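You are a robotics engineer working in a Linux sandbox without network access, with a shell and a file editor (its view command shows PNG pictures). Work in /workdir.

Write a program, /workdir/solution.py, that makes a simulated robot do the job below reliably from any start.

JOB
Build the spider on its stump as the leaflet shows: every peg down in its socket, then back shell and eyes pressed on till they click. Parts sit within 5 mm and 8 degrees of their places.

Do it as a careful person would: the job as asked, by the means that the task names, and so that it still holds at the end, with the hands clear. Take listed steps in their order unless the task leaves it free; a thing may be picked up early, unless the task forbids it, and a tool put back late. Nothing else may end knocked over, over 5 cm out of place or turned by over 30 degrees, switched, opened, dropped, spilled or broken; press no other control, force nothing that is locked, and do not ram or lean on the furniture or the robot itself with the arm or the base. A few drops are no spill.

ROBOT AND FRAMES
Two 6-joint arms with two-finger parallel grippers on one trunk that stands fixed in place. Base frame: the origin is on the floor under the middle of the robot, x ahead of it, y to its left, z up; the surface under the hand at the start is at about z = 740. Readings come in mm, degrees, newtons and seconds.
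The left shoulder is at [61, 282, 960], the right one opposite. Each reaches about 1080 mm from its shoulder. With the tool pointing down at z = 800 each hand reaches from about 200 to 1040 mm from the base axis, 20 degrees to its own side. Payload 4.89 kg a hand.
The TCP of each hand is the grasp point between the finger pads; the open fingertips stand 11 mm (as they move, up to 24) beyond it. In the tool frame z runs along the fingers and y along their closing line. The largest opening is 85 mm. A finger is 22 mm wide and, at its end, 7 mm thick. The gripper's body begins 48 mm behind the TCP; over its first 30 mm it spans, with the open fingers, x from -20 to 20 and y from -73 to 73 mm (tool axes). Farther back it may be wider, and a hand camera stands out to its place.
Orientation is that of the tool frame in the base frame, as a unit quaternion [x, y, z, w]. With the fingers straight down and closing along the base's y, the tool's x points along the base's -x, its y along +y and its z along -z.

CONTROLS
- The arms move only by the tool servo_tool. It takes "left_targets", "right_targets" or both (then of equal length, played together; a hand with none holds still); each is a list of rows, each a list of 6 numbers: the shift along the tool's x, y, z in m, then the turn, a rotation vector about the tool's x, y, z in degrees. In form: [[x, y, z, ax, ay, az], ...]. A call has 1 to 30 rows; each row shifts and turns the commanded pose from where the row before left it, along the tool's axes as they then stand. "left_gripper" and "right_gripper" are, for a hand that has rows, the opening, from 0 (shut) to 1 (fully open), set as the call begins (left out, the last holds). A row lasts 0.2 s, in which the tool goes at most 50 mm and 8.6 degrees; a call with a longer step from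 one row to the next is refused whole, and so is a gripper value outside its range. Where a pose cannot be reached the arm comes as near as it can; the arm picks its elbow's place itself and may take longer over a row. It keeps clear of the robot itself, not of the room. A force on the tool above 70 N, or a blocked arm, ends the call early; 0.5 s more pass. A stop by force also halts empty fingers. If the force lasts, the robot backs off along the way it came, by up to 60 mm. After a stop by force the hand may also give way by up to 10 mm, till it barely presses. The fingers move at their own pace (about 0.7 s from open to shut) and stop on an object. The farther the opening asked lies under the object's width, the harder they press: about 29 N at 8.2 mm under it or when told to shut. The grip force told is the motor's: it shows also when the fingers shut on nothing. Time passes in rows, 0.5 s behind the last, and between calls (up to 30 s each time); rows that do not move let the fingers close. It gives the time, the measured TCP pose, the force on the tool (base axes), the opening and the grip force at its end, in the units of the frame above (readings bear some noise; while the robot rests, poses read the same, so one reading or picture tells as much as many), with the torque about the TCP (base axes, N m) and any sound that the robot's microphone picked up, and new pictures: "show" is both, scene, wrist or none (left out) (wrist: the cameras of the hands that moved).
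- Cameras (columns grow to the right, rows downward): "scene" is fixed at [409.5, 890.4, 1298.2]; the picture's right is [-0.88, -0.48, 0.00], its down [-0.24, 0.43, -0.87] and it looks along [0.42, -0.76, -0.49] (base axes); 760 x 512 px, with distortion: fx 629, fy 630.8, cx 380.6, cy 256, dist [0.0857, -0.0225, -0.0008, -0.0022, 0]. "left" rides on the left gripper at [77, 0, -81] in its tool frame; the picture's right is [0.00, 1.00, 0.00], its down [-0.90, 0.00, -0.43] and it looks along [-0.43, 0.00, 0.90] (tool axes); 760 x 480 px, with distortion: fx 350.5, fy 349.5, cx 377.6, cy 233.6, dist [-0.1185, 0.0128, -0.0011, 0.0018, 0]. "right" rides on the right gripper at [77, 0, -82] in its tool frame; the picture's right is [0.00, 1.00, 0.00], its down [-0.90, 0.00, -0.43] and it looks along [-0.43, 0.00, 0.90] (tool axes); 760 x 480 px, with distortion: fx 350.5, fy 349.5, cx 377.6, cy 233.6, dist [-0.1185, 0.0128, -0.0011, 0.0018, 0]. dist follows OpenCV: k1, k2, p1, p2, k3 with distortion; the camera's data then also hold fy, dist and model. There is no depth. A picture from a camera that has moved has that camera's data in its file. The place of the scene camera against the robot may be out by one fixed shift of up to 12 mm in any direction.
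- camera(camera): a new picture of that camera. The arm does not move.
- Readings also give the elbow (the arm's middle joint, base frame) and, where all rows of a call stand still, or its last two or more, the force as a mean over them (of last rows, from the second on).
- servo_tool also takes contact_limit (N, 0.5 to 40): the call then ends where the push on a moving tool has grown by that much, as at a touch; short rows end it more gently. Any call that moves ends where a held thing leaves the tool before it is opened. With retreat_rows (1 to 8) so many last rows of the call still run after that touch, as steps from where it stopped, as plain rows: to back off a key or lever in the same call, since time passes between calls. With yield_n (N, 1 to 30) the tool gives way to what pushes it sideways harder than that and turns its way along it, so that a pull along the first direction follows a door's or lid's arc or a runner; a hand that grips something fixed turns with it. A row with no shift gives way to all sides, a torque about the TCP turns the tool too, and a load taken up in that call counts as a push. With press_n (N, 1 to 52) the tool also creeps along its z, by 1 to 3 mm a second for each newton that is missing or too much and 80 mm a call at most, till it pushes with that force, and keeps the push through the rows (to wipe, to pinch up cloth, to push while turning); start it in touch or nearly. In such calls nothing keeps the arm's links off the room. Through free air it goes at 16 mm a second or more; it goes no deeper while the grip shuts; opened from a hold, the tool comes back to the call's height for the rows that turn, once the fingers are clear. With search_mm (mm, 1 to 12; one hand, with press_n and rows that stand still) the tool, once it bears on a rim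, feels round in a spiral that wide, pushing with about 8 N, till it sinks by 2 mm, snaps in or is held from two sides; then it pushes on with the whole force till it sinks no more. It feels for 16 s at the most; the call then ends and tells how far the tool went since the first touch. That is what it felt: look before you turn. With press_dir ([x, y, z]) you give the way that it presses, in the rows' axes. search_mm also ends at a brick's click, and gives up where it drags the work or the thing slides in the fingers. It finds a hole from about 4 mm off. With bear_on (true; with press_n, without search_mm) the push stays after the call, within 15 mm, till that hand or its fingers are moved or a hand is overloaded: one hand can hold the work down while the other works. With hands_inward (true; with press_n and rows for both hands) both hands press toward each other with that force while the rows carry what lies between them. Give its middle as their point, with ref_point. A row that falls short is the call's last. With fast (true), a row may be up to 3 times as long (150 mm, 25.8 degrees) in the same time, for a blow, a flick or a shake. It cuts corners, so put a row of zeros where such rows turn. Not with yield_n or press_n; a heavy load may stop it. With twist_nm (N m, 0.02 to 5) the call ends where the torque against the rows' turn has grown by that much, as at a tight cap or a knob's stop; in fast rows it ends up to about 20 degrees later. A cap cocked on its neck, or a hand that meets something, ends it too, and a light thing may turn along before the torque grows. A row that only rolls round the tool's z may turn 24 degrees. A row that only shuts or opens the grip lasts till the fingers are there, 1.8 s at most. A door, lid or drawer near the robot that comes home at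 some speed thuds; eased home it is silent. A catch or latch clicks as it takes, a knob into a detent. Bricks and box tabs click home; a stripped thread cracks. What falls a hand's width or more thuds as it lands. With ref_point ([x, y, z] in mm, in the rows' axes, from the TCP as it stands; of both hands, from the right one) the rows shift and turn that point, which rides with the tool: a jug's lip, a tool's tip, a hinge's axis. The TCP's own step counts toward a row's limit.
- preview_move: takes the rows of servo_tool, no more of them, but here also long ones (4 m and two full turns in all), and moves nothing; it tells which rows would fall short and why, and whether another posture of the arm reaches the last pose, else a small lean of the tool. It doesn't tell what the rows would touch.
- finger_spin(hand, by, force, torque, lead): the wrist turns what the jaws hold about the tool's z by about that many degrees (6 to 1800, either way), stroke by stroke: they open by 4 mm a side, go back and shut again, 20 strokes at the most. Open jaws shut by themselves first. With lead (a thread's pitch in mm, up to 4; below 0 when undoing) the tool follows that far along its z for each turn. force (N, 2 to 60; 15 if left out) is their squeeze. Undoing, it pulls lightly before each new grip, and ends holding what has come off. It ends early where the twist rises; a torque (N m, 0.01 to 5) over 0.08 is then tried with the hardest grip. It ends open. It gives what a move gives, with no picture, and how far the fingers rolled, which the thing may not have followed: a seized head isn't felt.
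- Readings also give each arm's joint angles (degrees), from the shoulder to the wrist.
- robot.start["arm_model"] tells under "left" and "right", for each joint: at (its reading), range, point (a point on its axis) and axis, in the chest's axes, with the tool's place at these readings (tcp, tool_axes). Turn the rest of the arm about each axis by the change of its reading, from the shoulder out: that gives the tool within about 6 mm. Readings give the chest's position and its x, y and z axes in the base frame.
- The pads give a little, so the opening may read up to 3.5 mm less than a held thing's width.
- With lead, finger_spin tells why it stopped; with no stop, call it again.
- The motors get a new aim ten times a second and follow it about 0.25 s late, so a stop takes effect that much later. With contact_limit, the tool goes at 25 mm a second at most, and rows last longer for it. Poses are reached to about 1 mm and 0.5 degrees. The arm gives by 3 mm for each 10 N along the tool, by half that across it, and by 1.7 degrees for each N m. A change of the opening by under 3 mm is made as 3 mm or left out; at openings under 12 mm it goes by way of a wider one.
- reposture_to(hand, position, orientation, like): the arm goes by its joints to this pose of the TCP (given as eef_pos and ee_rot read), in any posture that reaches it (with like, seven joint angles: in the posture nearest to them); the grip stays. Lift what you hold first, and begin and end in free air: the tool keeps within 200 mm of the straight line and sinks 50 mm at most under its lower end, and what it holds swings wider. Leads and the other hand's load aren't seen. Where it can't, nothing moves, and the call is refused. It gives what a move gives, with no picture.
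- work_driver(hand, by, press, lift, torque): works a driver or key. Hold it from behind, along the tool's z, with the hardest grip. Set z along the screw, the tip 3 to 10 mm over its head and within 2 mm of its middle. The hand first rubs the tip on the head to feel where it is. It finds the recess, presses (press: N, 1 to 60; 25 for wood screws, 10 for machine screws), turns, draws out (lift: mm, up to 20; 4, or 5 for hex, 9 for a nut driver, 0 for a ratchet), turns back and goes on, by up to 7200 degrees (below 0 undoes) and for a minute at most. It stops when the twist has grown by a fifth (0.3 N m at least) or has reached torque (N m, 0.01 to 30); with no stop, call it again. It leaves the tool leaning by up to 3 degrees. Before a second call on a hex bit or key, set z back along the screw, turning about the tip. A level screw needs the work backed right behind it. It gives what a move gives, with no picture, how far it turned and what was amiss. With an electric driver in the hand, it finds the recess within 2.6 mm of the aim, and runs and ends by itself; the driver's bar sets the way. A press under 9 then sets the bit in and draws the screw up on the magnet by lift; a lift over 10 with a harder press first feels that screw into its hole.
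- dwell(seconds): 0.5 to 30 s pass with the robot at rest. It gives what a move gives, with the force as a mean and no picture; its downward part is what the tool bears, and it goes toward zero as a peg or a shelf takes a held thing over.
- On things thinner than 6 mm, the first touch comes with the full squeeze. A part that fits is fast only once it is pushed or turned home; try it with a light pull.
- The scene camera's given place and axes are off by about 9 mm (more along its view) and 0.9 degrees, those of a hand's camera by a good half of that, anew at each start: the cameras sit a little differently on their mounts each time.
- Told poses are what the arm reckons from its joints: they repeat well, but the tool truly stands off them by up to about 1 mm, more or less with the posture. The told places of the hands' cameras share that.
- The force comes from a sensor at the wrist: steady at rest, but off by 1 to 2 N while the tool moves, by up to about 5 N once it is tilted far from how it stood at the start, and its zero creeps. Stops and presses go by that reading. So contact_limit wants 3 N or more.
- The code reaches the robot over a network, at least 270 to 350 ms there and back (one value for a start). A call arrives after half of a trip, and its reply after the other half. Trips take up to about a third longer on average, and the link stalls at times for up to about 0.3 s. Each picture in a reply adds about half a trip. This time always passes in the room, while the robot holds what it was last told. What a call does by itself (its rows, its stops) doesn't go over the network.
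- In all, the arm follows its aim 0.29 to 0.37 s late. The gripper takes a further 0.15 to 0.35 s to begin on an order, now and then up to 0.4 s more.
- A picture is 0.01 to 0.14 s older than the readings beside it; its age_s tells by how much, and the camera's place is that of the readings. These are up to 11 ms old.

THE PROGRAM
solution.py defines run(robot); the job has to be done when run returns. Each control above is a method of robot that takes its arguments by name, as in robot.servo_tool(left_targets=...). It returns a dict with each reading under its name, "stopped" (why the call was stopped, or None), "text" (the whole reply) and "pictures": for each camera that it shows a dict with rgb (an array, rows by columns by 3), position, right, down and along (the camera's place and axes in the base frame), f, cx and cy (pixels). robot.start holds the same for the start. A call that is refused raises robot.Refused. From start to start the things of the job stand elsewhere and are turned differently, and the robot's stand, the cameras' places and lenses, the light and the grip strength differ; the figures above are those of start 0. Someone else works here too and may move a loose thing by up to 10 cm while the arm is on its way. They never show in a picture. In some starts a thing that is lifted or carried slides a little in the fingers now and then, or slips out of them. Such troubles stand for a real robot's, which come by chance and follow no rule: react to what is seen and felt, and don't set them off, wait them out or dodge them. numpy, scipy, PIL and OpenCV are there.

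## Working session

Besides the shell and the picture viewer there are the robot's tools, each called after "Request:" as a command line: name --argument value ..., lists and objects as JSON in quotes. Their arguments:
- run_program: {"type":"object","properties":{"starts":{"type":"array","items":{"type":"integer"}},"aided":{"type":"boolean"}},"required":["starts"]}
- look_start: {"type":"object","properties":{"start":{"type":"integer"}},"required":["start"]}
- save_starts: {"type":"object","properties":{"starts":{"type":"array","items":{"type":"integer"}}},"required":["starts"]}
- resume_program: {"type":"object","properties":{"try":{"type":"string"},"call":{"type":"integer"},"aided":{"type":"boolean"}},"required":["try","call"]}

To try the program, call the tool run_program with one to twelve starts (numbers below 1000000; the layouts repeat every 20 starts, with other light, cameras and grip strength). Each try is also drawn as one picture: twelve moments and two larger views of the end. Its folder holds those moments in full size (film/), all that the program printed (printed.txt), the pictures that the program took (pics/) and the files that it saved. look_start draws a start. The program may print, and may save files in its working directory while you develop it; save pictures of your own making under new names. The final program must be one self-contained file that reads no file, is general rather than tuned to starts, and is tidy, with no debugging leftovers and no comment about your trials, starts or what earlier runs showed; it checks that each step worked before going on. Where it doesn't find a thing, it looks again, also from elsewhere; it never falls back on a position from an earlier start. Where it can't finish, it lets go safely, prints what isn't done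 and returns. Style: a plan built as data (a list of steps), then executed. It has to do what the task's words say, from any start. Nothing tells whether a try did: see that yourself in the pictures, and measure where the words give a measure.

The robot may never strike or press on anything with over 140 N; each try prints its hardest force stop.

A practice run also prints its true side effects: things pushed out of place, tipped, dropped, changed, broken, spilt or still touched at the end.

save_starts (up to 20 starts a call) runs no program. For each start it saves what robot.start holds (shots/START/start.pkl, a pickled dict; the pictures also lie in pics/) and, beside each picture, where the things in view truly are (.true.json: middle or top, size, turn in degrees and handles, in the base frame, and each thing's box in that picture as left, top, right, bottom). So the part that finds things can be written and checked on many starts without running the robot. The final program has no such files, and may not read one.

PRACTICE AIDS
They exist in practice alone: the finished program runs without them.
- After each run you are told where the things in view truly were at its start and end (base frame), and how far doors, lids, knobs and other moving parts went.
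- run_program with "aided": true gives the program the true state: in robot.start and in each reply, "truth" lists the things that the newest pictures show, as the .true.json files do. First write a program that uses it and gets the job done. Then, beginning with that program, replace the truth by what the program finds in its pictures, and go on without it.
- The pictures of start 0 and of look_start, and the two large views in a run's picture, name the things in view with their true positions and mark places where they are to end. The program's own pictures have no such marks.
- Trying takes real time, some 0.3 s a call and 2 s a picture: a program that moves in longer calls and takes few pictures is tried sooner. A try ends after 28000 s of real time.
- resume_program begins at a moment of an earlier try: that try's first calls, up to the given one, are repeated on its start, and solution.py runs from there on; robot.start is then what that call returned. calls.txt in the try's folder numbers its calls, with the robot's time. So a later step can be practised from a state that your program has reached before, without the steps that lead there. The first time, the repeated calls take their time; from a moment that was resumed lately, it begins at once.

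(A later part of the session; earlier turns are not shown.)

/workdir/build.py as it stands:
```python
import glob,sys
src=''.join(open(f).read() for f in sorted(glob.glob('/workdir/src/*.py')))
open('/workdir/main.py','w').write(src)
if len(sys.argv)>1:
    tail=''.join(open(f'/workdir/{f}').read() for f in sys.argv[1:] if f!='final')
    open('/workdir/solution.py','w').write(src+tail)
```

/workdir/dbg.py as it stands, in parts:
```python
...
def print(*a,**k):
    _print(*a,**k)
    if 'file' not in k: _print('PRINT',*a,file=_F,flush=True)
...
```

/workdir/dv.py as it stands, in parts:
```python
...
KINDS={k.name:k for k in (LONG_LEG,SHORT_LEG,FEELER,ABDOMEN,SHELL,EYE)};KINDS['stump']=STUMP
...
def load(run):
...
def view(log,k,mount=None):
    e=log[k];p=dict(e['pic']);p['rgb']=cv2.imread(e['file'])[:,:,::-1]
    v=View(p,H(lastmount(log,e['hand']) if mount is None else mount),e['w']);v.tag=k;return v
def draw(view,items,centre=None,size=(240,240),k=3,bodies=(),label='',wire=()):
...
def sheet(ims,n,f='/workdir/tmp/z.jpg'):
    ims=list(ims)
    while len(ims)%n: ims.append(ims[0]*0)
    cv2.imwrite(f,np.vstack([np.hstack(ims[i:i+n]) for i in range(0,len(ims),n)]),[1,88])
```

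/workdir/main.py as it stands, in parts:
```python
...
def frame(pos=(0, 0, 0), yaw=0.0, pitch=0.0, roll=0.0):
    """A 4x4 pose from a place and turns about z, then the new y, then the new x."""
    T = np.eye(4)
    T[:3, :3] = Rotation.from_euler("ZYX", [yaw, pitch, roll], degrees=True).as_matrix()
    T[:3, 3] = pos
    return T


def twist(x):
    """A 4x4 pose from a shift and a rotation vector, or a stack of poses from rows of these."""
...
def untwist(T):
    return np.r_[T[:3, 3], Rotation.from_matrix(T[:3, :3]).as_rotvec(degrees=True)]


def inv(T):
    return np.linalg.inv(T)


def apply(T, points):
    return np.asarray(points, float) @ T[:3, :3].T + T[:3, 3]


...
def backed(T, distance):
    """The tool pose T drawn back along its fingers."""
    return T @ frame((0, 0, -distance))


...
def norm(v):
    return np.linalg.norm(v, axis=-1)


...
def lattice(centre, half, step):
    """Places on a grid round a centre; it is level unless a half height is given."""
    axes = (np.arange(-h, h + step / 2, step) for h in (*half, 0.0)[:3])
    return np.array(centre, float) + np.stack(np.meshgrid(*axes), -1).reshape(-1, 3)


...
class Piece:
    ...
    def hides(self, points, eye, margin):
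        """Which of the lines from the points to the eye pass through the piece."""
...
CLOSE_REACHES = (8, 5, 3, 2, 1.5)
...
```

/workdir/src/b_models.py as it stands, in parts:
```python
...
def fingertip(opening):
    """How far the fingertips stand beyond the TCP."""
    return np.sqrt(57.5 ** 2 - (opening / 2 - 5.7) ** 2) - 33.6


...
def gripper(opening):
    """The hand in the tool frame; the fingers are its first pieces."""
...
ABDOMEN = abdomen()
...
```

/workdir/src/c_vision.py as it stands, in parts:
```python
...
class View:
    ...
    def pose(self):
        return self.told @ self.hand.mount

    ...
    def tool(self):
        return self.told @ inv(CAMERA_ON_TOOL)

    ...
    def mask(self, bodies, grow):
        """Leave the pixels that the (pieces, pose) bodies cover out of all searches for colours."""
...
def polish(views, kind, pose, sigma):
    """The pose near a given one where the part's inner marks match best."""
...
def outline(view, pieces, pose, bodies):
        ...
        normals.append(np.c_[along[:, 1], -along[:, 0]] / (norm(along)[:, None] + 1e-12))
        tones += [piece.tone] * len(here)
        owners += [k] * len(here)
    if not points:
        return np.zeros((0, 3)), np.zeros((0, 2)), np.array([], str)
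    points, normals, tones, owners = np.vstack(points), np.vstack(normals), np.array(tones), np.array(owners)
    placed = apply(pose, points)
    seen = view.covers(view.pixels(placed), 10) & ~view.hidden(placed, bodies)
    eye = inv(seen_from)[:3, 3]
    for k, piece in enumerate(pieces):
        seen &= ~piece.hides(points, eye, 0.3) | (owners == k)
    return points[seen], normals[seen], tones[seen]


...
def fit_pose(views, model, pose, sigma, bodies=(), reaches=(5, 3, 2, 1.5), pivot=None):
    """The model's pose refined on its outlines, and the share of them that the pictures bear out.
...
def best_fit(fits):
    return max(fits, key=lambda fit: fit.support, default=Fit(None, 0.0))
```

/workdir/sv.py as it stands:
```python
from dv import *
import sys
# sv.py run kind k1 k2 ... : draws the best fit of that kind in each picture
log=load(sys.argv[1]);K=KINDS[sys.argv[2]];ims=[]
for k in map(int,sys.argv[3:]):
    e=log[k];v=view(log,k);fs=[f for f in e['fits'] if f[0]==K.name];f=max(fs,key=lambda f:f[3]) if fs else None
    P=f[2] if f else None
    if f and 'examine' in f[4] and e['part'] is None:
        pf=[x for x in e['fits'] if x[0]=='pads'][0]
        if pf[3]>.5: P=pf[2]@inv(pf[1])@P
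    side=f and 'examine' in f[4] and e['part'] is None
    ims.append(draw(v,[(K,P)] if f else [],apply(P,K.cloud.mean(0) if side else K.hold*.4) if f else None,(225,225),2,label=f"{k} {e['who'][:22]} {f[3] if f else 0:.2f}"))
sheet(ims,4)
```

View /workdir/tmp/z.jpg

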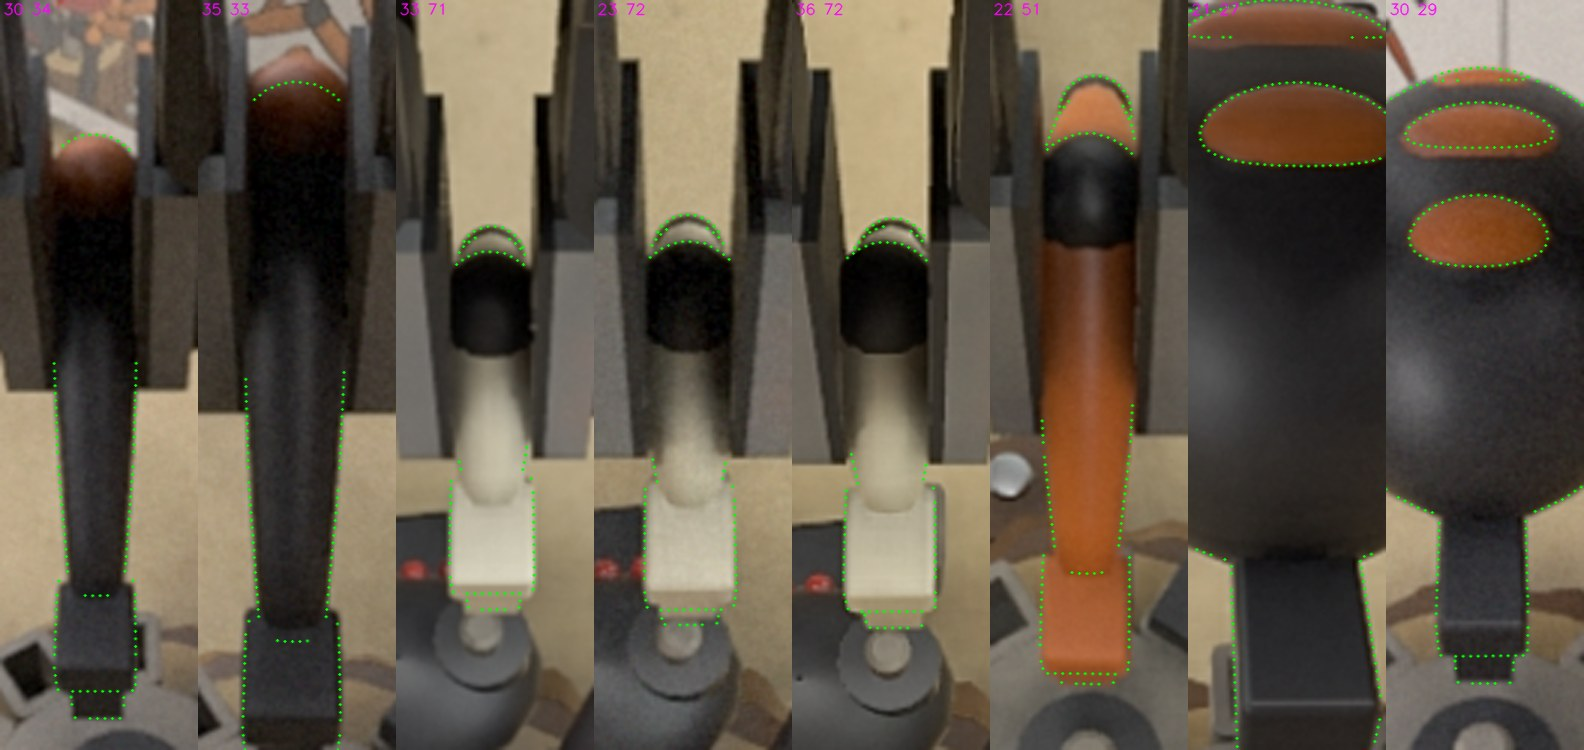

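```bash
cd /workdir; cp -r src tmp/src_015; python3 - <<'E'
import re
p='src/c_vision.py';s=open(p).read()
old='''    eye = inv(seen_from)[:3, 3]
    for k, piece in enumerate(pieces):
        seen &= ~piece.hides(points, eye, 0.3) | (owners == k)
'''
new='''    eye = inv(seen_from)[:3, 3]
    for k, piece in enumerate(pieces):  # an outline shows neither behind a piece nor against one of its own tone
        ends = np.where((tones == piece.tone)[:, None], 2 * points - eye, points)
        seen &= ~piece.hides(ends, eye, 0.3) | (owners == k)
'''
assert old in s;open(p,'w').write(s.replace(old,new))
E
python3 build.py; cat > t40.py <<'E'
from dv import *
import sys
ims=[]
for run in sys.argv[1:]:
  log=load(run)
  for k,e in enumerate(log):
    if 'examine' not in e['who'] or e['part'] is None: continue
    K=KINDS[e['part']];own=view(log,k);side=view(log,k+1);pv=frame(K.hold)
    k0=max(i for i in range(k) if log[i]['who'].startswith('take') and log[i]['part'] is None);ref=own.tool@inv(log[k0+1]['grasp'])
    held=own.tool@inv(e['grasp']);holder=[(own.gripper.pieces,own.tool)];side.mask(holder,1)
    D=lambda P:untwist(inv(ref@pv)@P@pv)
    t=time.time()
    room=np.array((4,2,4,8,8,8) if K is ABDOMEN else (4,2,4,1,8,1))
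    gs=[held]+[polish([side],K,held,s*room) for s in(.5,1,2)]
    fs=[fit_pose([side],K,g,room,holder,CLOSE_REACHES,K.hold) for g in gs];f=best_fit(fs)
    d=untwist(inv(held@pv)@f.pose@pv)*((1,0,1,1,1,1) if K is ABDOMEN else (1,0,1,0,1,0))
    r2=(2,1,2,5,.2,5) if K is ABDOMEN else (2,.3,2,.5,.2,.5)
    f2=[fit_pose([own],K,held@pv@twist(d)@frame(s)@inv(pv),r2,(),(5,3,2,1.5),K.hold) for s in lattice((0,0,0),(3,0,4),2)[:,:]*1.0 if True]
    b=best_fit(f2)
    old=log[k+2]['grasp'] if log[k+2]['part'] else e['grasp']
    print(run[-2:],k,K.name[:5],'side',[round(float(x.support),2) for x in fs],D(f.pose)[[0,2,4]],'own',D(b.pose)[[0,2,4]],round(b.support,2),'n',sum(norm(x.pose[:3,3]-b.pose[:3,3])<.7 for x in f2),len(f2),'old',D(own.tool@inv(old))[[0,2,4]],round(time.time()-t,1))
E
python3 t40.py 015_start30 015_start23 015_start33 015_start35 015_start20 015_start21
```

```text
30 52 long  side [0.25, 0.96, 0.95, 0.95] [-1.64 -8.35  1.44] own [ 0.35 -7.23  1.38] 0.82 n 13 20 old [ 0.  0. -0.] 0.4
30 71 short side [0.76, 0.8, 0.79, 0.71] [-0.08 -2.32  1.47] own [-0.46 -2.08  1.5 ] 0.84 n 3 20 old [ 0.82 -7.16  1.58] 0.4
30 76 short side [0.83, 0.78, 0.76, 0.77] [-0.05 -2.15  2.11] own [ 0.15 -2.68  2.11] 0.88 n 5 20 old [ 0.71 -7.17  2.11] 0.4
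30 83 short side [0.8, 0.76, 0.74, 0.72] [-0.12 -2.16  5.63] own [-1.12 -1.02  5.64] 0.88 n 5 20 old [ 0.62 -6.78  5.59] 0.4
30 89 short side [0.78, 0.78, 0.79, 0.79] [-0.47 -3.65  8.72] own [-0.63 -3.73  8.71] 0.9 n 5 20 old [ 0.7  -6.7   8.51] 0.4
30 93 short side [0.82, 0.81, 0.83, 0.8] [-0.13 -3.95 10.28] own [-0.95 -3.05 10.28] 0.87 n 7 20 old [ 0.51 -8.38  9.94] 0.4
23 75 feele side [0.71, 0.71, 0.71, 0.68] [ 0.23 -4.25 -0.98] own [ 0.7  -3.7  -0.99] 0.88 n 2 20 old [ 0.31 -7.23  0.09] 0.4
23 80 feele side [0.73, 0.71, 0.72, 0.75] [ 0.75 -4.72 -0.12] own [ 0.81 -2.88 -0.14] 0.77 n 5 20 old [ 0.51 -7.28  0.19] 0.4
23 84 feele side [0.74, 0.74, 0.77, 0.73] [ 1.28 -4.67 -0.51] own [ 1.13 -3.57 -0.51] 0.88 n 5 20 old [ 0.65 -7.45  0.09] 0.4
23 89 feele side [0.77, 0.78, 0.76, 0.8] [ 1.22 -5.04 -0.43] own [ 1.58 -3.87 -0.43] 0.88 n 3 20 old [ 0.87 -7.25  0.15] 0.4
23 93 feele side [0.8, 0.83, 0.78, 0.8] [ 1.71 -4.88 -0.2 ] own [ 1.55 -3.42 -0.21] 0.9 n 6 20 old [ 1.76 -3.1   0.26] 0.4
33 74 feele side [0.78, 0.8, 0.77, 0.66] [-1.13 -0.67 -1.25] own [-0.97  0.29 -1.26] 0.8 n 2 20 old [-2.18 -3.59 -1.18] 0.4
33 79 feele side [0.77, 0.76, 0.74, 0.53] [-0.71 -1.08  0.09] own [-0.25 -1.55  0.08] 0.78 n 1 20 old [-1.63 -4.17  0.25] 0.4
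33 83 feele side [0.78, 0.76, 0.76, 0.78] [-0.57 -0.94  0.61] own [ 1.35 -5.78  0.61] 0.78 n 3 20 old [-1.41 -4.24  0.67] 0.4
33 88 feele side [0.76, 0.73, 0.75, 0.71] [-0.38 -0.83  0.59] own [ 1.18 -5.44  0.58] 0.83 n 4 20 old [-1.18 -4.3   0.61] 0.4
35 34 long  side [0.95, 0.95, 0.94, 0.95] [2.23 3.51 1.97] own [1.46 2.89 1.96] 0.81 n 11 20 old [1.15 3.08 2.06] 0.5
35 42 long  side [0.97, 0.97, 0.97, 0.97] [-0.38  2.58  1.41] own [ 2.24 -0.31  1.42] 0.62 n 4 20 old [1.27 2.15 1.55] 0.5
35 60 short side [0.83, 0.86, 0.75, 0.76] [ 0.2  -4.03  0.38] own [-0.31 -5.29  0.4 ] 0.89 n 5 20 old [-0.91 -4.2   0.47] 0.4
20 40 long  side [0.99, 0.99, 0.97, 0.97] [-1.77 -5.4   1.07] own [ 0.   -5.16  1.06] 0.79 n 7 20 old [-0.37 -5.53  1.05] 0.4
21 36 long  side [0.88, 0.88, 0.84, 0.92] [0.85 0.48 0.11] own [0.18 0.09 0.09] 0.8 n 15 20 old [ 0.21 -0.86  0.33] 0.5
21 46 long  side [0.98, 0.98, 0.98, 0.98] [-1.23  1.18  0.22] own [ 1.59 -2.69  0.19] 0.66 n 1 20 old [ 0.17 -0.51  0.19] 0.4
```

```bash
cd /workdir; sed -i 's/for s in lattice((0,0,0),(3,0,4),2)\[:,:\]\*1.0 if True/for s in lattice((0,0,0),(2,0),2)/; s/r2=(2,1,2,5,.2,5) if K is ABDOMEN else (2,.3,2,.5,.2,.5)/r2=(2,1,.5,5,.2,5) if K is ABDOMEN else (2,.3,.5,.5,.2,.5)/' t40.py; sed -i "s/'n',sum(norm(x.pose\[:3,3\]-b.pose\[:3,3\])<.7 for x in f2),len(f2)/[(round(float(x.support),2),D(x.pose)[[0,2]].round(1).tolist()) for x in f2]/; s/\[round(float(x.support),2) for x in fs\],//; s/,'old',D(own.tool@inv(old))\[\[0,2,4\]\],round(time.time()-t,1)//" t40.py; python3 t40.py 015_start30 015_start23 015_start33 015_start35 015_start20 015_start21
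```

```text
30 52 long  side [-1.64 -8.35  1.44] own [ 1.11 -8.15  1.39] 0.78 [(0.77, [0.9, -8.1]), (0.78, [1.1, -8.1]), (0.78, [1.2, -8.2])]
30 71 short side [-0.08 -2.32  1.47] own [-0.05 -2.44  1.5 ] 0.83 [(0.8, [-0.3, -2.3]), (0.83, [-0.0, -2.4]), (0.8, [0.2, -2.5])]
30 76 short side [-0.05 -2.15  2.11] own [-0.04 -2.28  2.12] 0.85 [(0.83, [-0.2, -2.2]), (0.85, [-0.0, -2.3]), (0.84, [0.2, -2.4])]
30 83 short side [-0.12 -2.16  5.63] own [-0.58 -2.02  5.62] 0.83 [(0.83, [-0.6, -2.0]), (0.82, [-0.3, -2.2]), (0.81, [-0.1, -2.4])]
30 89 short side [-0.47 -3.65  8.72] own [-0.86 -3.51  8.7 ] 0.89 [(0.89, [-0.9, -3.5]), (0.89, [-0.8, -3.6]), (0.85, [-0.5, -3.8])]
30 93 short side [-0.13 -3.95 10.28] own [-0.03 -4.15 10.29] 0.82 [(0.8, [-0.5, -3.8]), (0.8, [-0.2, -4.0]), (0.82, [-0.0, -4.1])]
23 75 feele side [ 0.23 -4.25 -0.98] own [ 1.22 -4.27 -0.98] 0.78 [(0.53, [-2.4, -4.4]), (0.75, [1.1, -4.2]), (0.78, [1.2, -4.3])]
23 80 feele side [ 0.75 -4.72 -0.12] own [ 1.42 -4.78 -0.14] 0.72 [(0.53, [-1.5, -4.8]), (0.72, [1.4, -4.8]), (0.63, [1.8, -4.8])]
23 84 feele side [ 1.28 -4.67 -0.51] own [ 1.78 -4.62 -0.52] 0.77 [(0.55, [-1.4, -4.8]), (0.77, [1.8, -4.6]), (0.77, [1.9, -4.7])]
23 89 feele side [ 1.22 -5.04 -0.43] own [ 1.9  -5.07 -0.42] 0.78 [(0.59, [-0.9, -5.1]), (0.74, [1.8, -5.0]), (0.78, [1.9, -5.1])]
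23 93 feele side [ 1.71 -4.88 -0.2 ] own [ 2.14 -4.83 -0.21] 0.82 [(0.52, [-0.8, -5.0]), (0.82, [2.1, -4.8]), (0.74, [2.3, -4.9])]
33 74 feele side [-1.13 -0.67 -1.25] own [-0.14 -0.7  -1.26] 0.77 [(0.52, [-3.4, -0.8]), (0.75, [-0.4, -0.6]), (0.77, [-0.1, -0.7])]
33 79 feele side [-0.71 -1.08  0.09] own [ 0.44 -1.1   0.09] 0.73 [(0.6, [-2.5, -1.1]), (0.68, [-0.3, -1.1]), (0.73, [0.4, -1.1])]
33 83 feele side [-0.57 -0.94  0.61] own [ 0.62 -0.95  0.61] 0.63 [(0.53, [-2.3, -1.0]), (0.61, [-0.1, -1.0]), (0.63, [0.6, -1.0])]
33 88 feele side [-0.38 -0.83  0.59] own [ 0.62 -0.82  0.59] 0.64 [(0.44, [-2.3, -0.9]), (0.64, [0.6, -0.8]), (0.6, [0.7, -0.9])]
35 34 long  side [2.23 3.51 1.97] own [1.41 2.99 1.96] 0.8 [(0.79, [1.4, 3.0]), (0.8, [1.4, 3.0]), (0.8, [1.4, 3.0])]
35 42 long  side [-0.38  2.58  1.41] own [1.27 2.17 1.38] 0.59 [(0.59, [1.3, 2.2]), (0.59, [1.3, 2.2]), (0.58, [1.3, 2.2])]
35 60 short side [ 0.2  -4.03  0.38] own [-0.94 -4.34  0.36] 0.84 [(0.84, [-0.9, -4.3]), (0.84, [-0.9, -4.4]), (0.61, [0.9, -4.1])]
20 40 long  side [-1.77 -5.4   1.07] own [ 0.15 -5.42  1.05] 0.77 [(0.77, [0.1, -5.4]), (0.73, [0.2, -5.5]), (0.76, [0.2, -5.6])]
21 36 long  side [0.85 0.48 0.11] own [0.18 0.1  0.09] 0.8 [(0.8, [0.2, 0.1]), (0.79, [0.2, 0.1]), (0.8, [0.2, 0.1])]
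21 46 long  side [-1.23  1.18  0.22] own [-0.29  1.15  0.2 ] 0.49 [(0.49, [-0.3, 1.1]), (0.49, [-0.2, 1.1]), (0.48, [-0.2, 1.0])]
```

```bash
cd /workdir; cat >> t40.py <<'E'
    if (run[-2:],k) in (('33',74),('33',83),('33',88),('35',42),('21',46),('21',36),('23',80),('30',52)):
        ims.append(draw(own,[(K,b.pose)],apply(b.pose,K.hold*.7),(66,270),3,label=f'{run[-2:]} {k} {b.support:.2f}'))
sheet(ims,8)
E
python3 t40.py 015_start30 015_start23 015_start33 015_start35 015_start21 >/dev/null
```

```text
(no output)
```

View /workdir/tmp/z.jpg

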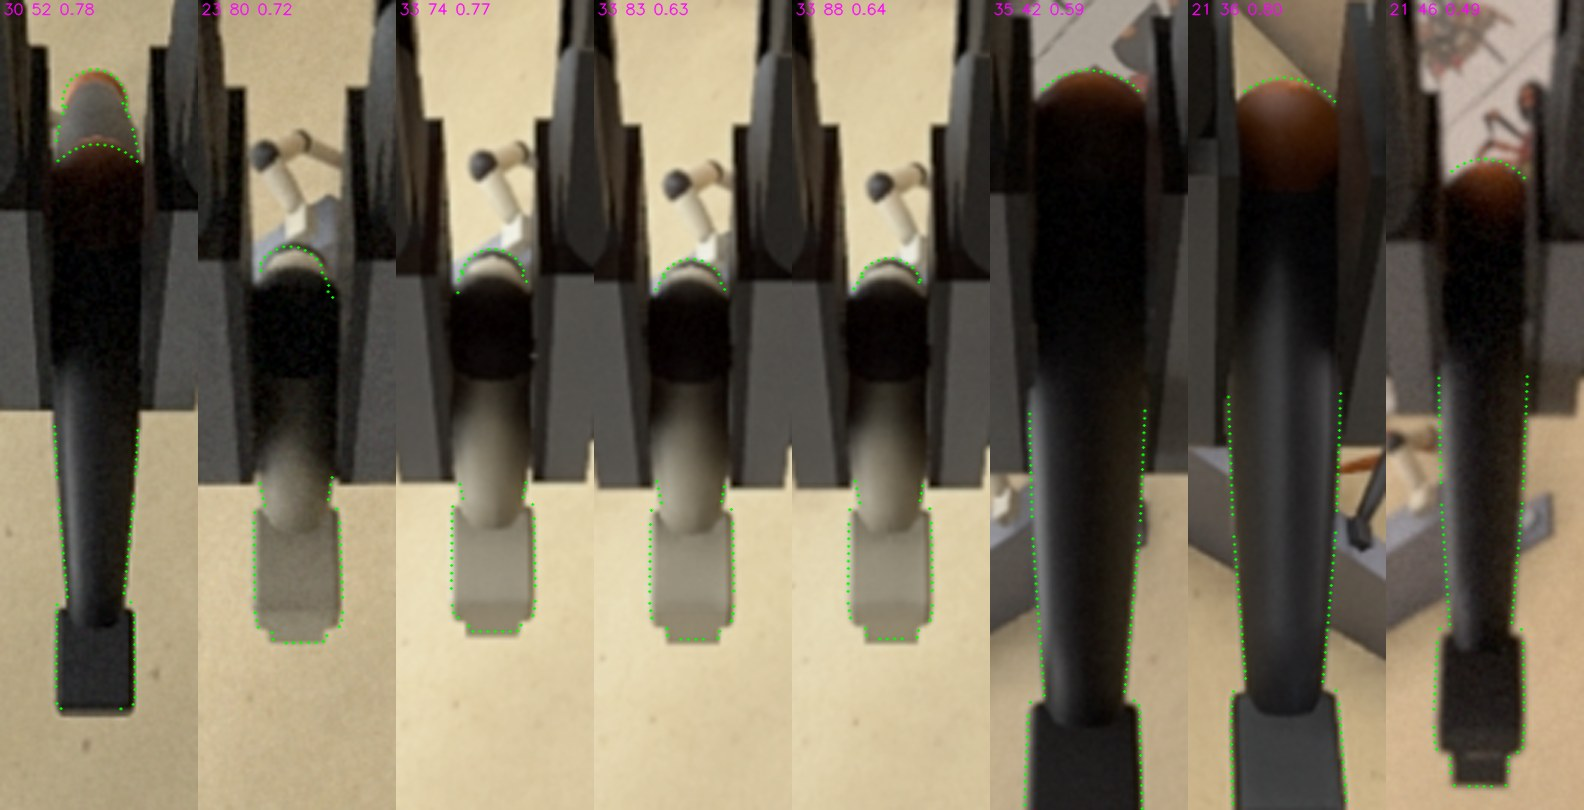

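```bash
cd /workdir; python3 - <<'E'
p='src/c_vision.py';s=open(p).read()
old=s[s.index("    for k, piece in enumerate(pieces):  # an outline"):s.index("    return points[seen], normals[seen], tones[seen]")]
new='''    behind = points + 15 * (points - eye) / norm(points - eye)[:, None]
    for k, piece in enumerate(pieces):  # an outline shows neither behind a piece nor against one of its own tone
        lost = piece.hides(points, eye, 0.3) | piece.hides(behind, eye, -0.3) & (tones == piece.tone)
        seen &= ~lost | (owners == k)
'''
open(p,'w').write(s.replace(old,new))
E
python3 build.py; cat > t41.py <<'E'
from dv import *
import sys,re,collections
R=collections.defaultdict(list)
for run in sys.argv[1:]:
  log=load(run);L=open(glob.glob(f'runs/{run}*/dev.txt')[0]).read().split('\n')
  N={}
  for i,l in enumerate(L):
    m=re.match(r'   HELD sight (.*?) (\d+) ',l)
    if m:
        n=0
        for q in L[i+1:]:
            if q.startswith('['):break
            n+=q.startswith('      pr')
        N[int(m[2])]=n
  for k,e in enumerate(log):
    if not e['who'].startswith('sight') or not log[k-1]['who'].startswith('take'): continue
    K=KINDS[e['part']];v=view(log,k);f=[f for f in e['fits'] if f[0]==K.name][0]
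    room = (0.3, 0.3, 1, 0.5, 1.5, 0) if K.round else (0.5, 0.3, 0.5, 0.5, 1.5, 0.5)
    g=fit_pose([v],K,f[1],room,(),pivot=K.hold);tip=(0,0,0 if K.round else -11.5)
    do=apply(inv(f[1])@f[2],tip)-tip;dn=apply(inv(f[1])@g.pose,tip)-tip
    R[K.name].append((*do,*dn,f[3],g.support))
    if not K.round and (N[k]<9 or abs(do-dn)[0]>.5): print(run[-2:],k,K.name,'n',N[k],'old',do,round(f[3],2),'new',dn,round(g.support,2))
for n,a in R.items():
    a=np.array(a);print(n,len(a),'med',np.median(a,0),'mad',1.48*np.median(abs(a-np.median(a,0)),0)[:6],'min',a[:,6:].min(0))
E
python3 t41.py 015_start30 015_start23 015_start33 015_start35 015_start20 015_start21 015_start22 015_start36
```

```text
30 34 long leg n 4 old [0.21 0.03 0.06] 0.78 new [0.23 0.03 0.05] 0.86
30 45 long leg n 5 old [ 0.13 -0.38  0.59] 0.74 new [ 0.14 -0.37  0.61] 0.78
30 51 long leg n 0 old [-1.   -0.75  0.58] 0.42 new [-0.99 -0.75  0.57] 0.43
30 69 short leg n 4 old [-0.03  0.06  0.39] 0.82 new [-0.03  0.06  0.39] 0.9
23 72 feeler n 3 old [-0.99  0.15 -0.21] 0.75 new [-0.99  0.15 -0.21] 0.8
33 71 feeler n 5 old [-0.1  -0.15  0.14] 0.7 new [-0.05 -0.15  0.1 ] 0.75
35 33 long leg n 0 old [ 2.11  0.04 -1.09] 0.58 new [ 2.15  0.06 -1.11] 0.65
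35 41 long leg n 0 old [ 1.79  0.22 -0.75] 0.56 new [ 1.94  0.24 -0.97] 0.56
35 59 short leg n 0 old [-0.15  0.61 -0.04] 0.47 new [-0.07  0.61 -0.1 ] 0.53
20 37 long leg n 5 old [ 0.72  0.03 -0.53] 0.72 new [ 0.63  0.03 -0.53] 0.75
21 32 long leg n 7 old [ 0.28 -0.07 -0.33] 0.74 new [ 0.31 -0.06 -0.27] 0.8
21 43 long leg n 5 old [ 0.83 -0.03 -0.45] 0.68 new [ 0.89 -0.02 -0.35] 0.76
21 69 short leg n 4 old [-0.27 -0.04  0.35] 0.84 new [-0.24 -0.04  0.31] 0.89
21 75 short leg n 4 old [ 0.07 -0.13  0.62] 0.74 new [ 0.07 -0.13  0.63] 0.82
21 81 short leg n 4 old [-0.33 -0.12  0.31] 0.76 new [-0.33 -0.12  0.3 ] 0.8
abdomen 8 med [-0.38  0.05  0.22 -0.38  0.05  0.22  0.67  0.69] mad [0.21 0.12 0.19 0.22 0.12 0.21] min [0.58 0.6 ]
long leg 33 med [ 0.14  0.02 -0.01  0.2   0.02  0.05  0.74  0.79] mad [0.21 0.07 0.37 0.16 0.07 0.41] min [0.42 0.43]
short leg 29 med [-0.13 -0.04  0.29 -0.1  -0.06  0.29  0.82  0.89] mad [0.15 0.09 0.17 0.16 0.08 0.15] min [0.47 0.53]
feeler 14 med [-0.13 -0.17  0.29 -0.13 -0.17  0.29  0.73  0.78] mad [0.11 0.1  0.24 0.13 0.1  0.26] min [0.66 0.67]
back shell 7 med [-0.3  -0.05  0.26 -0.3  -0.05  0.26  0.81  0.81] mad [0.09 0.07 0.19 0.09 0.07 0.19] min [0.51 0.51]
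eye 12 med [-0.05 -0.    0.03 -0.05 -0.    0.03  0.74  0.74] mad [0.07 0.03 0.06 0.07 0.03 0.06] min [0.58 0.58]
```

```bash
cd /workdir; n=$(grep -n "CHOICE back shell" runs/015_start23/dev.txt | head -1 | cut -d: -f1); sed -n "$n,$((n+26))p" runs/015_start23/dev.txt | cut -c1-230; echo; n=$(grep -n "CHOICE back shell" runs/015_start20/dev.txt | head -1 | cut -d: -f1); sed -n "$n,$((n+24))p" runs/015_start20/dev.txt | cut -c1-260
```

```text
CHOICE back shell [607.09, -409.99, 759.49] tilt 0 cost 0.71 ('right', 25.6, 'lean', 0, 'goal', [825.0, -23.0, 790.0], 0, '') 1
[107] call 408 take<take right 1020.2 [607.2, -410.7, 822.9] w 39.6
   fit locate<take back shell [107] d [0.13, -0.58, 0.11, 0.01, -0.02, 0.0] s 0.71 at [607.2, -410.6, 740.1]
   fit locate<take back shell [107] d [-0.12, 3.42, 0.11, 0.01, -0.03, 0.0] s 0.71 at [607.2, -410.6, 740.1]
   fit locate<take back shell [107] d [2.88, -3.08, 0.12, 0.01, -0.02, 0.0] s 0.71 at [607.2, -410.6, 740.1]
   fit locate<take back shell [107] d [-6.35, -5.57, 0.09, 0.01, -0.02, 0.0] s 0.72 at [607.2, -410.6, 740.1]
[108] call 412 take<take right 1027.2 [607.3, -410.9, 778.2] w 25.6
   fit take<take back shell [108] d [-0.22, -0.24, 0.02, -0.0, 0.0, -0.0] s 0.85 at [607.0, -410.8, 740.1]
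   HELD sight back shell 108 [0.0, -0.0, -0.0, -0.0, 0.0, 0.0] 0.0
PRINT Trying again: the back shell has slipped out of the fingers.
[109] call 415 look_round<spot_lying right 1038.2 [739.9, -24.1, 943.7] w 84.8
[110] call 417 look_round<spot_lying right 1042.3 [826.7, -24.5, 969.0] w 84.8
[111] call 419 look_round<spot_lying right 1047.1 [757.0, -81.5, 944.2] w 84.8
[112] call 421 look_round<spot_lying right 1051.8 [828.8, -53.6, 967.2] w 84.8
SPOT back shell [839.9, -24.36, 760.0] 300 0.27 ([828.6, -32.1, 813.0], 31)
[113] call 423 look_round<spot_lying right 1061.8 [829.3, -214.6, 966.8] w 84.8
[114] call 425 look_round<spot_lying right 1067.1 [826.5, -244.7, 968.8] w 84.8
[115] call 427 look_round<spot_lying right 1071.2 [739.9, -244.2, 944.0] w 84.8
[116] call 429 look_round<spot_lying right 1076.8 [828.7, -273.6, 967.4] w 84.8
SPOT back shell [839.9, -244.36, 760.0] 300 0.41 ([823.4, -23.8, 811.3], 9)
[117] call 431 look_round<spot_lying right 1087.1 [829.4, -35.2, 906.1] w 84.8
[118] call 433 look_round<spot_lying right 1092.4 [847.3, -23.4, 904.7] w 84.8
[119] call 435 look_round<spot_lying right 1096.5 [801.5, -24.1, 904.7] w 84.8
[120] call 437 look_round<spot_lying right 1102.2 [829.3, -10.8, 906.7] w 84.8
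SPOT back shell [825.17, -23.41, 800.03] 190 0.18 ([768.1, -24.6, 759.0], 127)
[121] call 440 look_round<spot_lying left 1115.5 [829.6, 224.8, 966.7] w 85.3
[122] call 442 look_round<spot_lying left 1121.2 [740.1, 196.2, 943.7] w 85.3

CHOICE back shell [687.46, -291.38, 759.8] tilt 0 cost 2.66 ('right', 25.6, 'lean', 8, 'goal', [825.0, 126.0, 790.0], 0, '') 2
[90] call 343 take<take right 779.7 [680.0, -290.8, 824.4] w 40.0
   fit locate<take back shell [90] d [0.47, -0.05, 0.19, -0.01, -0.11, 0.0] s 0.81 at [687.9, -291.4, 740.5]
   fit locate<take back shell [90] d [1.1, 2.76, 0.2, -0.01, -0.11, 0.0] s 0.81 at [687.9, -291.4, 740.5]
   fit locate<take back shell [90] d [5.46, -3.55, 0.21, -0.01, -0.1, 0.0] s 0.81 at [687.9, -291.4, 740.5]
   fit locate<take back shell [90] d [-5.02, -2.55, 0.18, -0.01, -0.11, 0.0] s 0.81 at [687.9, -291.4, 740.5]
[91] call 347 take<take right 786.0 [685.9, -291.0, 779.7] w 25.5
   fit take<take back shell [91] d [-0.23, 0.41, 0.02, -0.0, 0.0, -0.0] s 0.87 at [687.7, -291.0, 740.5]
   HELD sight back shell 91 [-0.0, 0.0, 0.0, -0.0, -0.0, 0.0] 0.0
PRINT Trying again: the right arm fell short of its goal.
   ! call 352 803.6 set_down<empty_hands ['stopped in row 15 (right hand): the force on the tool changed by as much as'] [667.9, -209.3, 779.7] [-0.6, 0.2, 1.0] 25.5
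CHOICE back shell [669.58, -209.89, 759.5] tilt 0 cost 0.8 ('left', 25.6, 'lean', 0, 'goal', [825.0, 126.0, 790.0], 0, '') 1
[92] call 357 take<take left 819.1 [670.2, -209.2, 823.0] w 40.0
   fit locate<take back shell [92] d [1.2, 0.56, 0.01, 0.01, 0.04, 0.0] s 0.68 at [670.8, -209.3, 740.0]
   fit locate<take back shell [92] d [-0.63, 2.72, 0.0, 0.01, 0.04, 0.0] s 0.68 at [670.8, -209.3, 740.0]
   fit locate<take back shell [92] d [6.19, 1.05, 0.02, 0.01, 0.04, 0.0] s 0.67 at [670.8, -209.3, 740.0]
   fit locate<take back shell [92] d [-1.3, -4.94, 0.0, 0.01, 0.04, 0.0] s 0.68 at [670.8, -209.3, 740.0]
[93] call 361 take<take left 825.5 [670.9, -209.6, 777.8] w 25.5
   fit take<take back shell [93] d [0.15, -0.25, 0.02, 0.0, 0.01, -0.0] s 0.85 at [670.9, -209.6, 740.0]
[94] call 364 sight<place_cap left 833.4 [839.5, 126.1, 867.0] w 25.5
   fit sight<place_cap back shell [94] d [-0.36, -0.1, 0.18, -0.08, 0.57, 0.0] s 0.81 at [839.1, 126.0, 829.4]
   fit sight<place_cap stump [94] d [-0.03, -0.17, 0.01, -0.0, -0.0, -0.1] s 0.77 at [825.1, 125.9, 781.9]
   HELD sight back shell 94 [-0.17, -0.07, 0.18, -0.08, 0.57, 0.0] 0.81
      press<place_cap [824.8, 126.5, 837.3] [-0.6, 0.8, 0.8] 25.5
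   ! call 366 838.2 press<place_cap ['stopped in row 6 (left hand): the force on the tool changed by as much as w'] [825.2, 126.3, 832.7] [-1.6, 1.0, 0.9] 25.5
```

```bash
cd /workdir; ls runs | tr '\n' ' '; echo; grep -l "abdomen" runs/*/dev.txt >/dev/null; grep -n "examine.*abdomen\|inspect.*abdomen" runs/*/dev.txt | cut -c1-170 | head -20; cat t33.py; cat exp5.py | head -60
```

```text
002_start1 003_start0 004_start0 005_start0 006_start1 006_start3 007_start7 008_start7 009_start7 010_start0 010_start1 010_start2 010_start3 010_start4 010_start5 010_start6 010_start7 010_start8 010_start9 011_start10 011_start11 011_start12 011_start17 012_start12 013_start10 013_start13 013_start14 013_start15 013_start16 013_start18 013_start19 013_start4 014_start2 014_start5 014_start8 015_start20 015_start21 015_start22 015_start23 015_start30 015_start33 015_start35 015_start36 
from dv import *
import sys
KINDS.update(rack=RACK,cradle=CRADLE)
def find(views,K,places,bodies,count=20):
    out=[]
    for P in search_freely(views,K,places,count):
        if not K.round: _,P=polish(views,K,P,(1.5,1.5,1.5,5,5,5))
        f=fit_pose(views,K,P,(4,4,4,12,12,0 if K.round else 12),bodies,(6,4,3,2,1.5),pivot=K.hold)
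        c=colour_score(views,K.inner,f.pose[None])[0];pts=apply(f.pose,K.cloud[::3])
        gap=min([pts[:,2].min()-BENCH_Z]+[gaps(*b,pts).min()+1.5 for b in bodies if norm(b[1][:3,3]-f.pose[:3,3])<200])
        out.append((c*f.support*(.3+.7*ramp(abs(gap),7,2)),c,f.support,f.pose))
    return sorted(out,key=lambda o:-o[0])
if __name__=='__main__':
  ims=[];run=sys.argv[1]
  log=load(run);groups={}
  for k,e in enumerate(log):
    if 'drop' in e: groups.setdefault(tuple(e['drop'][1]),[]).append(k)
  fallen=[]
  for at,ks in groups.items():
    kn,at,known=log[ks[0]]['drop'];K=KINDS[kn];t=time.time()
    bodies=[(KINDS[n].pieces,P) for n,P in known if P[2,3]>0]+fallen
    vs=[view(log,k) for k in ks]
    for v in vs: v.mask(bodies,5)
    pl=lattice((*at[:2],785),(240,240,42),3);r=find(vs,K,pl[pl[:,0]<1010],bodies)
    print(ks[0],kn,len(ks),round(time.time()-t),[tuple(np.round(x[1:3],2).tolist()) for x in r[:4]],r and (apply(r[0][3],K.hold),round(tilt(r[0][3])),round(apply(r[0][3],K.cloud)[:,2].min(),1)))
    if r:
        P=r[0][3];ims+=[draw(v,[(K,P)],apply(P,K.cloud.mean(0)),(150,150),2,bodies,label=f'{ks[0]} {kn} {r[0][1]:.2f} {r[0][2]:.2f}') for v in vs[:2]]
        if r[0][0]>.3: fallen.append((K.pieces,P))
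  sheet(ims,6,f'/workdir/tmp/z{run[-1]}.jpg')
MEETING=np.array([590.,0,930])
def _run(robot):
    bench=Bench(robot);survey(bench);rng=np.random.default_rng(int(abs(robot.start['left_eef_pos'][0])*10))
    for kind in (LONG_LEG,SHORT_LEG,FEELER,ABDOMEN,EYE,SHELL,LONG_LEG,SHORT_LEG,FEELER,EYE):
      try:
        seats=[SEATS[kind][rng.integers(len(SEATS[kind]))]]
        c=take(bench,lambda:next_fitting(bench,kind,seats));h=c.hand;o=[x for x in bench.hands if x is not h][0];part=c.part;part.seat='x'
        up=raised(h.pose)
        if len([p for p in bench.of_kind(kind) if p.seat=='x'])==1:
            P=frame(MEETING,0,0,-45*h.side)@frame(-kind.hold);T=P@h.grasp
            h.travel(T);h.look()
            o.travel(aimed(apply(P,kind.hold*(1,1,.3)),210,90*h.side,15),85);v=o.look();_LOG[-1]['holder']=(h.measured(),h.opening,h.grasp,kind.name)
            o.park()
        end=raised(c.goal@h.grasp);f=rng.uniform(0.05,1);way=h.path([up,end],10);h.travel(way[int(f*(len(way)-1))])
        at=apply(h.pose@inv(h.grasp),kind.hold);h.grip(40+kind.width*.7);h.part=None;robot.dwell(seconds=2)
        note('DROP',kind.name,f,at);part.pose=frame((0,0,0))
        for yaw,lean in((0,5),(70,10),(-70,10),(0,30)):
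            T=aimed(np.r_[at[:2],770],290,yaw,lean)
            if h.reaches(T): h.travel(T,85);h.look();_LOG[-1]['drop']=(kind.name,at,[(p.kind.name if hasattr(p.kind,'name') else {STUMP:'stump',RACK:'rack',CRADLE:'cradle'}[p.kind],p.pose) for p in bench.things()])
      except Failure as e:
        note('FAIL',e)
        for h in bench.hands: h.grip(60);h.part=None
```

```bash
cd /workdir; sed -n 446,486p runs/015_start30/dev.txt | cut -c1-220; python3 sv.py 015_start30 "short leg" $(grep -n "" runs/015_start30/dev.txt | sed -n 457,486p | grep -o "\[[0-9]*\] call" | tr -d '[]call ' | head -8)
```

```text
   ! call 407 981.4 set_down<empty_hands ['stopped in row 17 (left hand): the force on the tool changed by as much as '] [664.5, 287.9, 817.6] [0.9, -0.5, 1.7] 10.8
[99] call 411 look_round<spot_lying left 990.9 [656.5, 310.2, 968.0] w 85.2
[100] call 414 look_round<spot_lying left 997.5 [654.8, 293.1, 968.7] w 85.2
[101] call 417 look_round<spot_lying left 1002.9 [567.6, 289.0, 946.0] w 85.2
[102] call 419 look_round<spot_lying left 1008.4 [652.6, 263.6, 967.2] w 85.2
SPOT short leg [665.91, 288.94, 760.0] 300 0.92 ([680.2, 253.1, 746.1], 89)
[103] call 422 look_round<spot_lying left 1024.5 [690.5, 251.5, 851.9] w 85.2
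[104] call 425 look_round<spot_lying left 1031.5 [710.3, 276.8, 849.4] w 85.2
[105] call 428 look_round<spot_lying left 1037.5 [663.9, 271.4, 852.8] w 85.2
[106] call 430 look_round<spot_lying left 1043.6 [688.0, 288.1, 852.3] w 85.2
SPOT short leg [685.74, 272.11, 745.6] 190 0.9 ([679.9, 253.2, 746.4], 88)
CHOICE short leg [679.86, 253.22, 746.45] tilt 88 cost 11.62 ('left', 18.5, 'lean', 90, 'goal', [579.0, 4.0, 931.0], 46, 'pass') 2
[107] call 433 take<take left 1060.6 [642.3, 281.0, 810.5] w 26.8
   fit locate<take short leg [107] d [-0.0, 0.02, 0.05, -0.04, -0.15, 0.15] s 0.92 at [646.7, 280.9, 746.1]
CHOICE short leg [679.79, 253.09, 746.57] tilt 88 cost 11.62 ('left', 18.5, 'lean', 90, 'goal', [579.0, 4.0, 931.0], 46, 'pass') 1
[108] call 440 take<take left 1075.1 [641.5, 282.9, 811.2] w 26.8
   fit locate<take short leg [108] d [1.78, 0.33, -8.79, 0.05, -2.59, -0.18] s 0.91 at [648.4, 289.8, 746.1]
CHOICE short leg [680.25, 260.42, 746.53] tilt 88 cost 11.62 ('left', 18.5, 'lean', 90, 'goal', [579.0, 4.0, 931.0], 46, 'pass') 1
[109] call 442 take<take left 1080.4 [643.4, 292.6, 811.5] w 26.8
   fit locate<take short leg [109] d [-0.1, -0.0, 0.22, 0.09, 0.06, 0.08] s 0.9 at [648.3, 289.5, 746.1]
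CHOICE short leg [680.17, 260.24, 746.53] tilt 88 cost 11.61 ('left', 18.5, 'lean', 90, 'goal', [579.0, 4.0, 931.0], 46, 'pass') 1
[110] call 449 take<take left 1095.1 [642.7, 294.3, 810.7] w 26.8
   fit locate<take short leg [110] d [0.24, 0.29, -9.43, -0.08, -0.66, -0.03] s 0.93 at [648.9, 299.0, 746.1]
CHOICE short leg [680.45, 269.29, 746.57] tilt 88 cost 11.62 ('left', 18.5, 'lean', 90, 'goal', [579.0, 4.0, 931.0], 46, 'pass') 1
[111] call 451 take<take left 1100.3 [643.4, 303.5, 811.0] w 26.8
   fit locate<take short leg [111] d [0.16, -0.01, 0.47, 0.01, 0.05, -0.03] s 0.92 at [649.1, 298.5, 746.1]
PRINT Trying again: the short leg could not be taken.
CHOICE short leg [680.62, 268.85, 746.55] tilt 88 cost 11.62 ('left', 18.5, 'lean', 90, 'goal', [579.0, 4.0, 931.0], 46, 'pass') 1
[112] call 458 take<take left 1114.5 [643.5, 303.0, 811.5] w 26.8
   fit locate<take short leg [112] d [-1.39, -0.02, -0.29, 0.12, 0.36, 0.04] s 0.27 at [647.7, 298.8, 746.1]
   fit locate<take short leg [112] d [-1.39, -0.02, -0.29, 0.12, 0.36, 0.04] s 0.27 at [647.7, 298.8, 746.1]
[113] call 460 look_round<spot_lying left 1120.1 [668.0, 293.8, 967.0] w 85.2
[114] call 463 look_round<spot_lying left 1127.1 [584.4, 272.4, 945.1] w 85.2
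[115] call 466 look_round<spot_lying left 1132.5 [664.9, 268.8, 966.0] w 85.2
[116] call 469 look_round<spot_lying left 1139.2 [667.9, 243.0, 967.3] w 85.2
SPOT short leg [680.62, 268.85, 760.0] 300 0.89 ([680.7, 278.7, 746.2], 88)
[117] call 472 look_round<spot_lying left 1155.2 [692.8, 276.2, 851.4] w 85.2
[118] call 475 look_round<spot_lying left 1162.2 [713.3, 300.5, 849.6] w 85.2
[119] call 478 look_round<spot_lying left 1168.3 [666.7, 297.0, 853.0] w 85.2
[120] call 480 look_round<spot_lying left 1174.4 [690.0, 313.5, 852.1] w 85.2
SPOT short leg [688.25, 297.01, 745.51] 190 0.89 ([680.6, 278.7, 746.2], 89)
```

View /workdir/tmp/z.jpg

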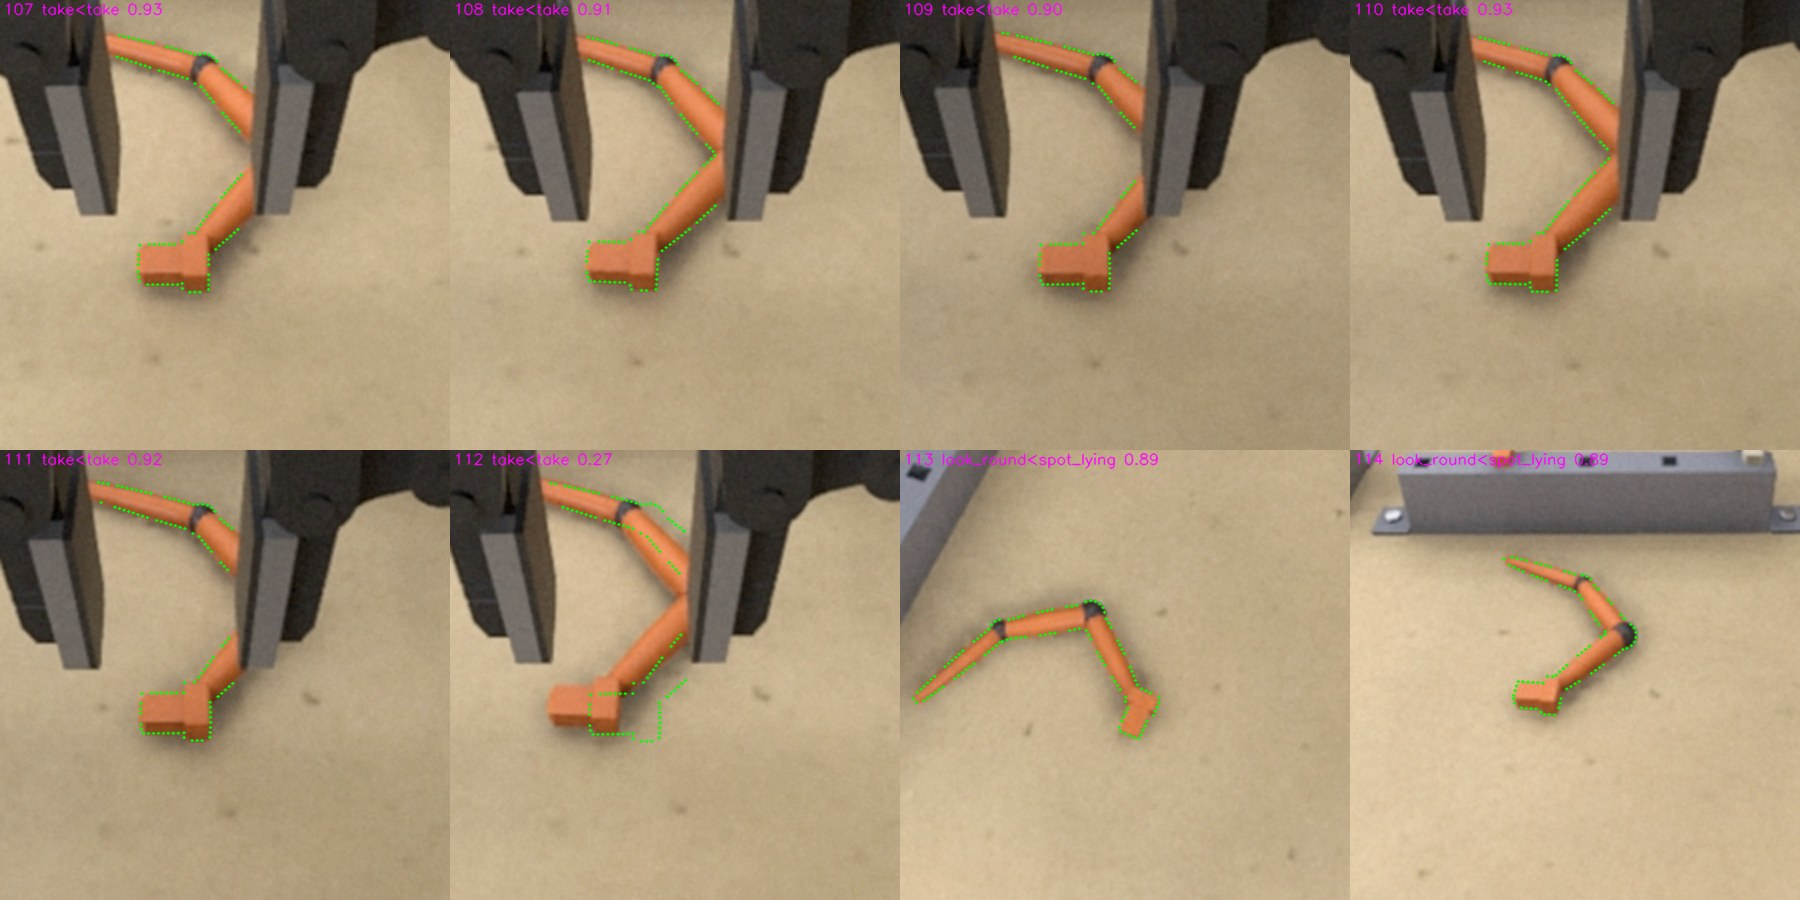

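```bash
cd /workdir; ls runs/015_start30 | grep -v "^v[0-9]" ; sed -n 432,442p runs/015_start30/calls.txt | cut -c1-330; python3 - <<'E'
from dv import *
log=load('015_start30');e=log[107];v=view(log,107);P=[f for f in e['fits']][0][2]
print(v.tool.round(2));print(P.round(2))
T=backed(v.tool,-45);print('tool in part',(inv(P)@T).round(2),'tip z',apply(T,(0,0,fingertip(18.5))),apply(T,(0,0,fingertip(26.5))))
E
```

```text
calls.txt
dev.txt
film
film.png
log.pkl
pics
printed.txt
solution.py
432 1059.5 s servo_tool
433 1060.6 s servo_tool
434 1062.4 s servo_tool
435 1064.3 s servo_tool
436 1065.8 s servo_tool
437 1067.8 s servo_tool
438 1069.9 s servo_tool
439 1073.9 s servo_tool
440 1075.1 s servo_tool
441 1079.3 s servo_tool
442 1080.4 s servo_tool
[[ -1.    -0.01  -0.01 642.34]
 [ -0.01   1.    -0.03 280.96]
 [  0.01  -0.03  -1.   810.52]
 [  0.     0.     0.     1.  ]]
[[  1.     0.01   0.   646.67]
 [  0.     0.03  -1.   280.95]
 [ -0.01   1.     0.03 746.1 ]
 [  0.     0.     0.     1.  ]]
tool in part [[-1.   -0.    0.   -5.01]
 [-0.   -0.   -1.   19.33]
 [ 0.   -1.    0.    2.13]
 [ 0.    0.    0.    1.  ]] tip z [641.7  278.62 741.77] [641.71 278.63 742.16]
```

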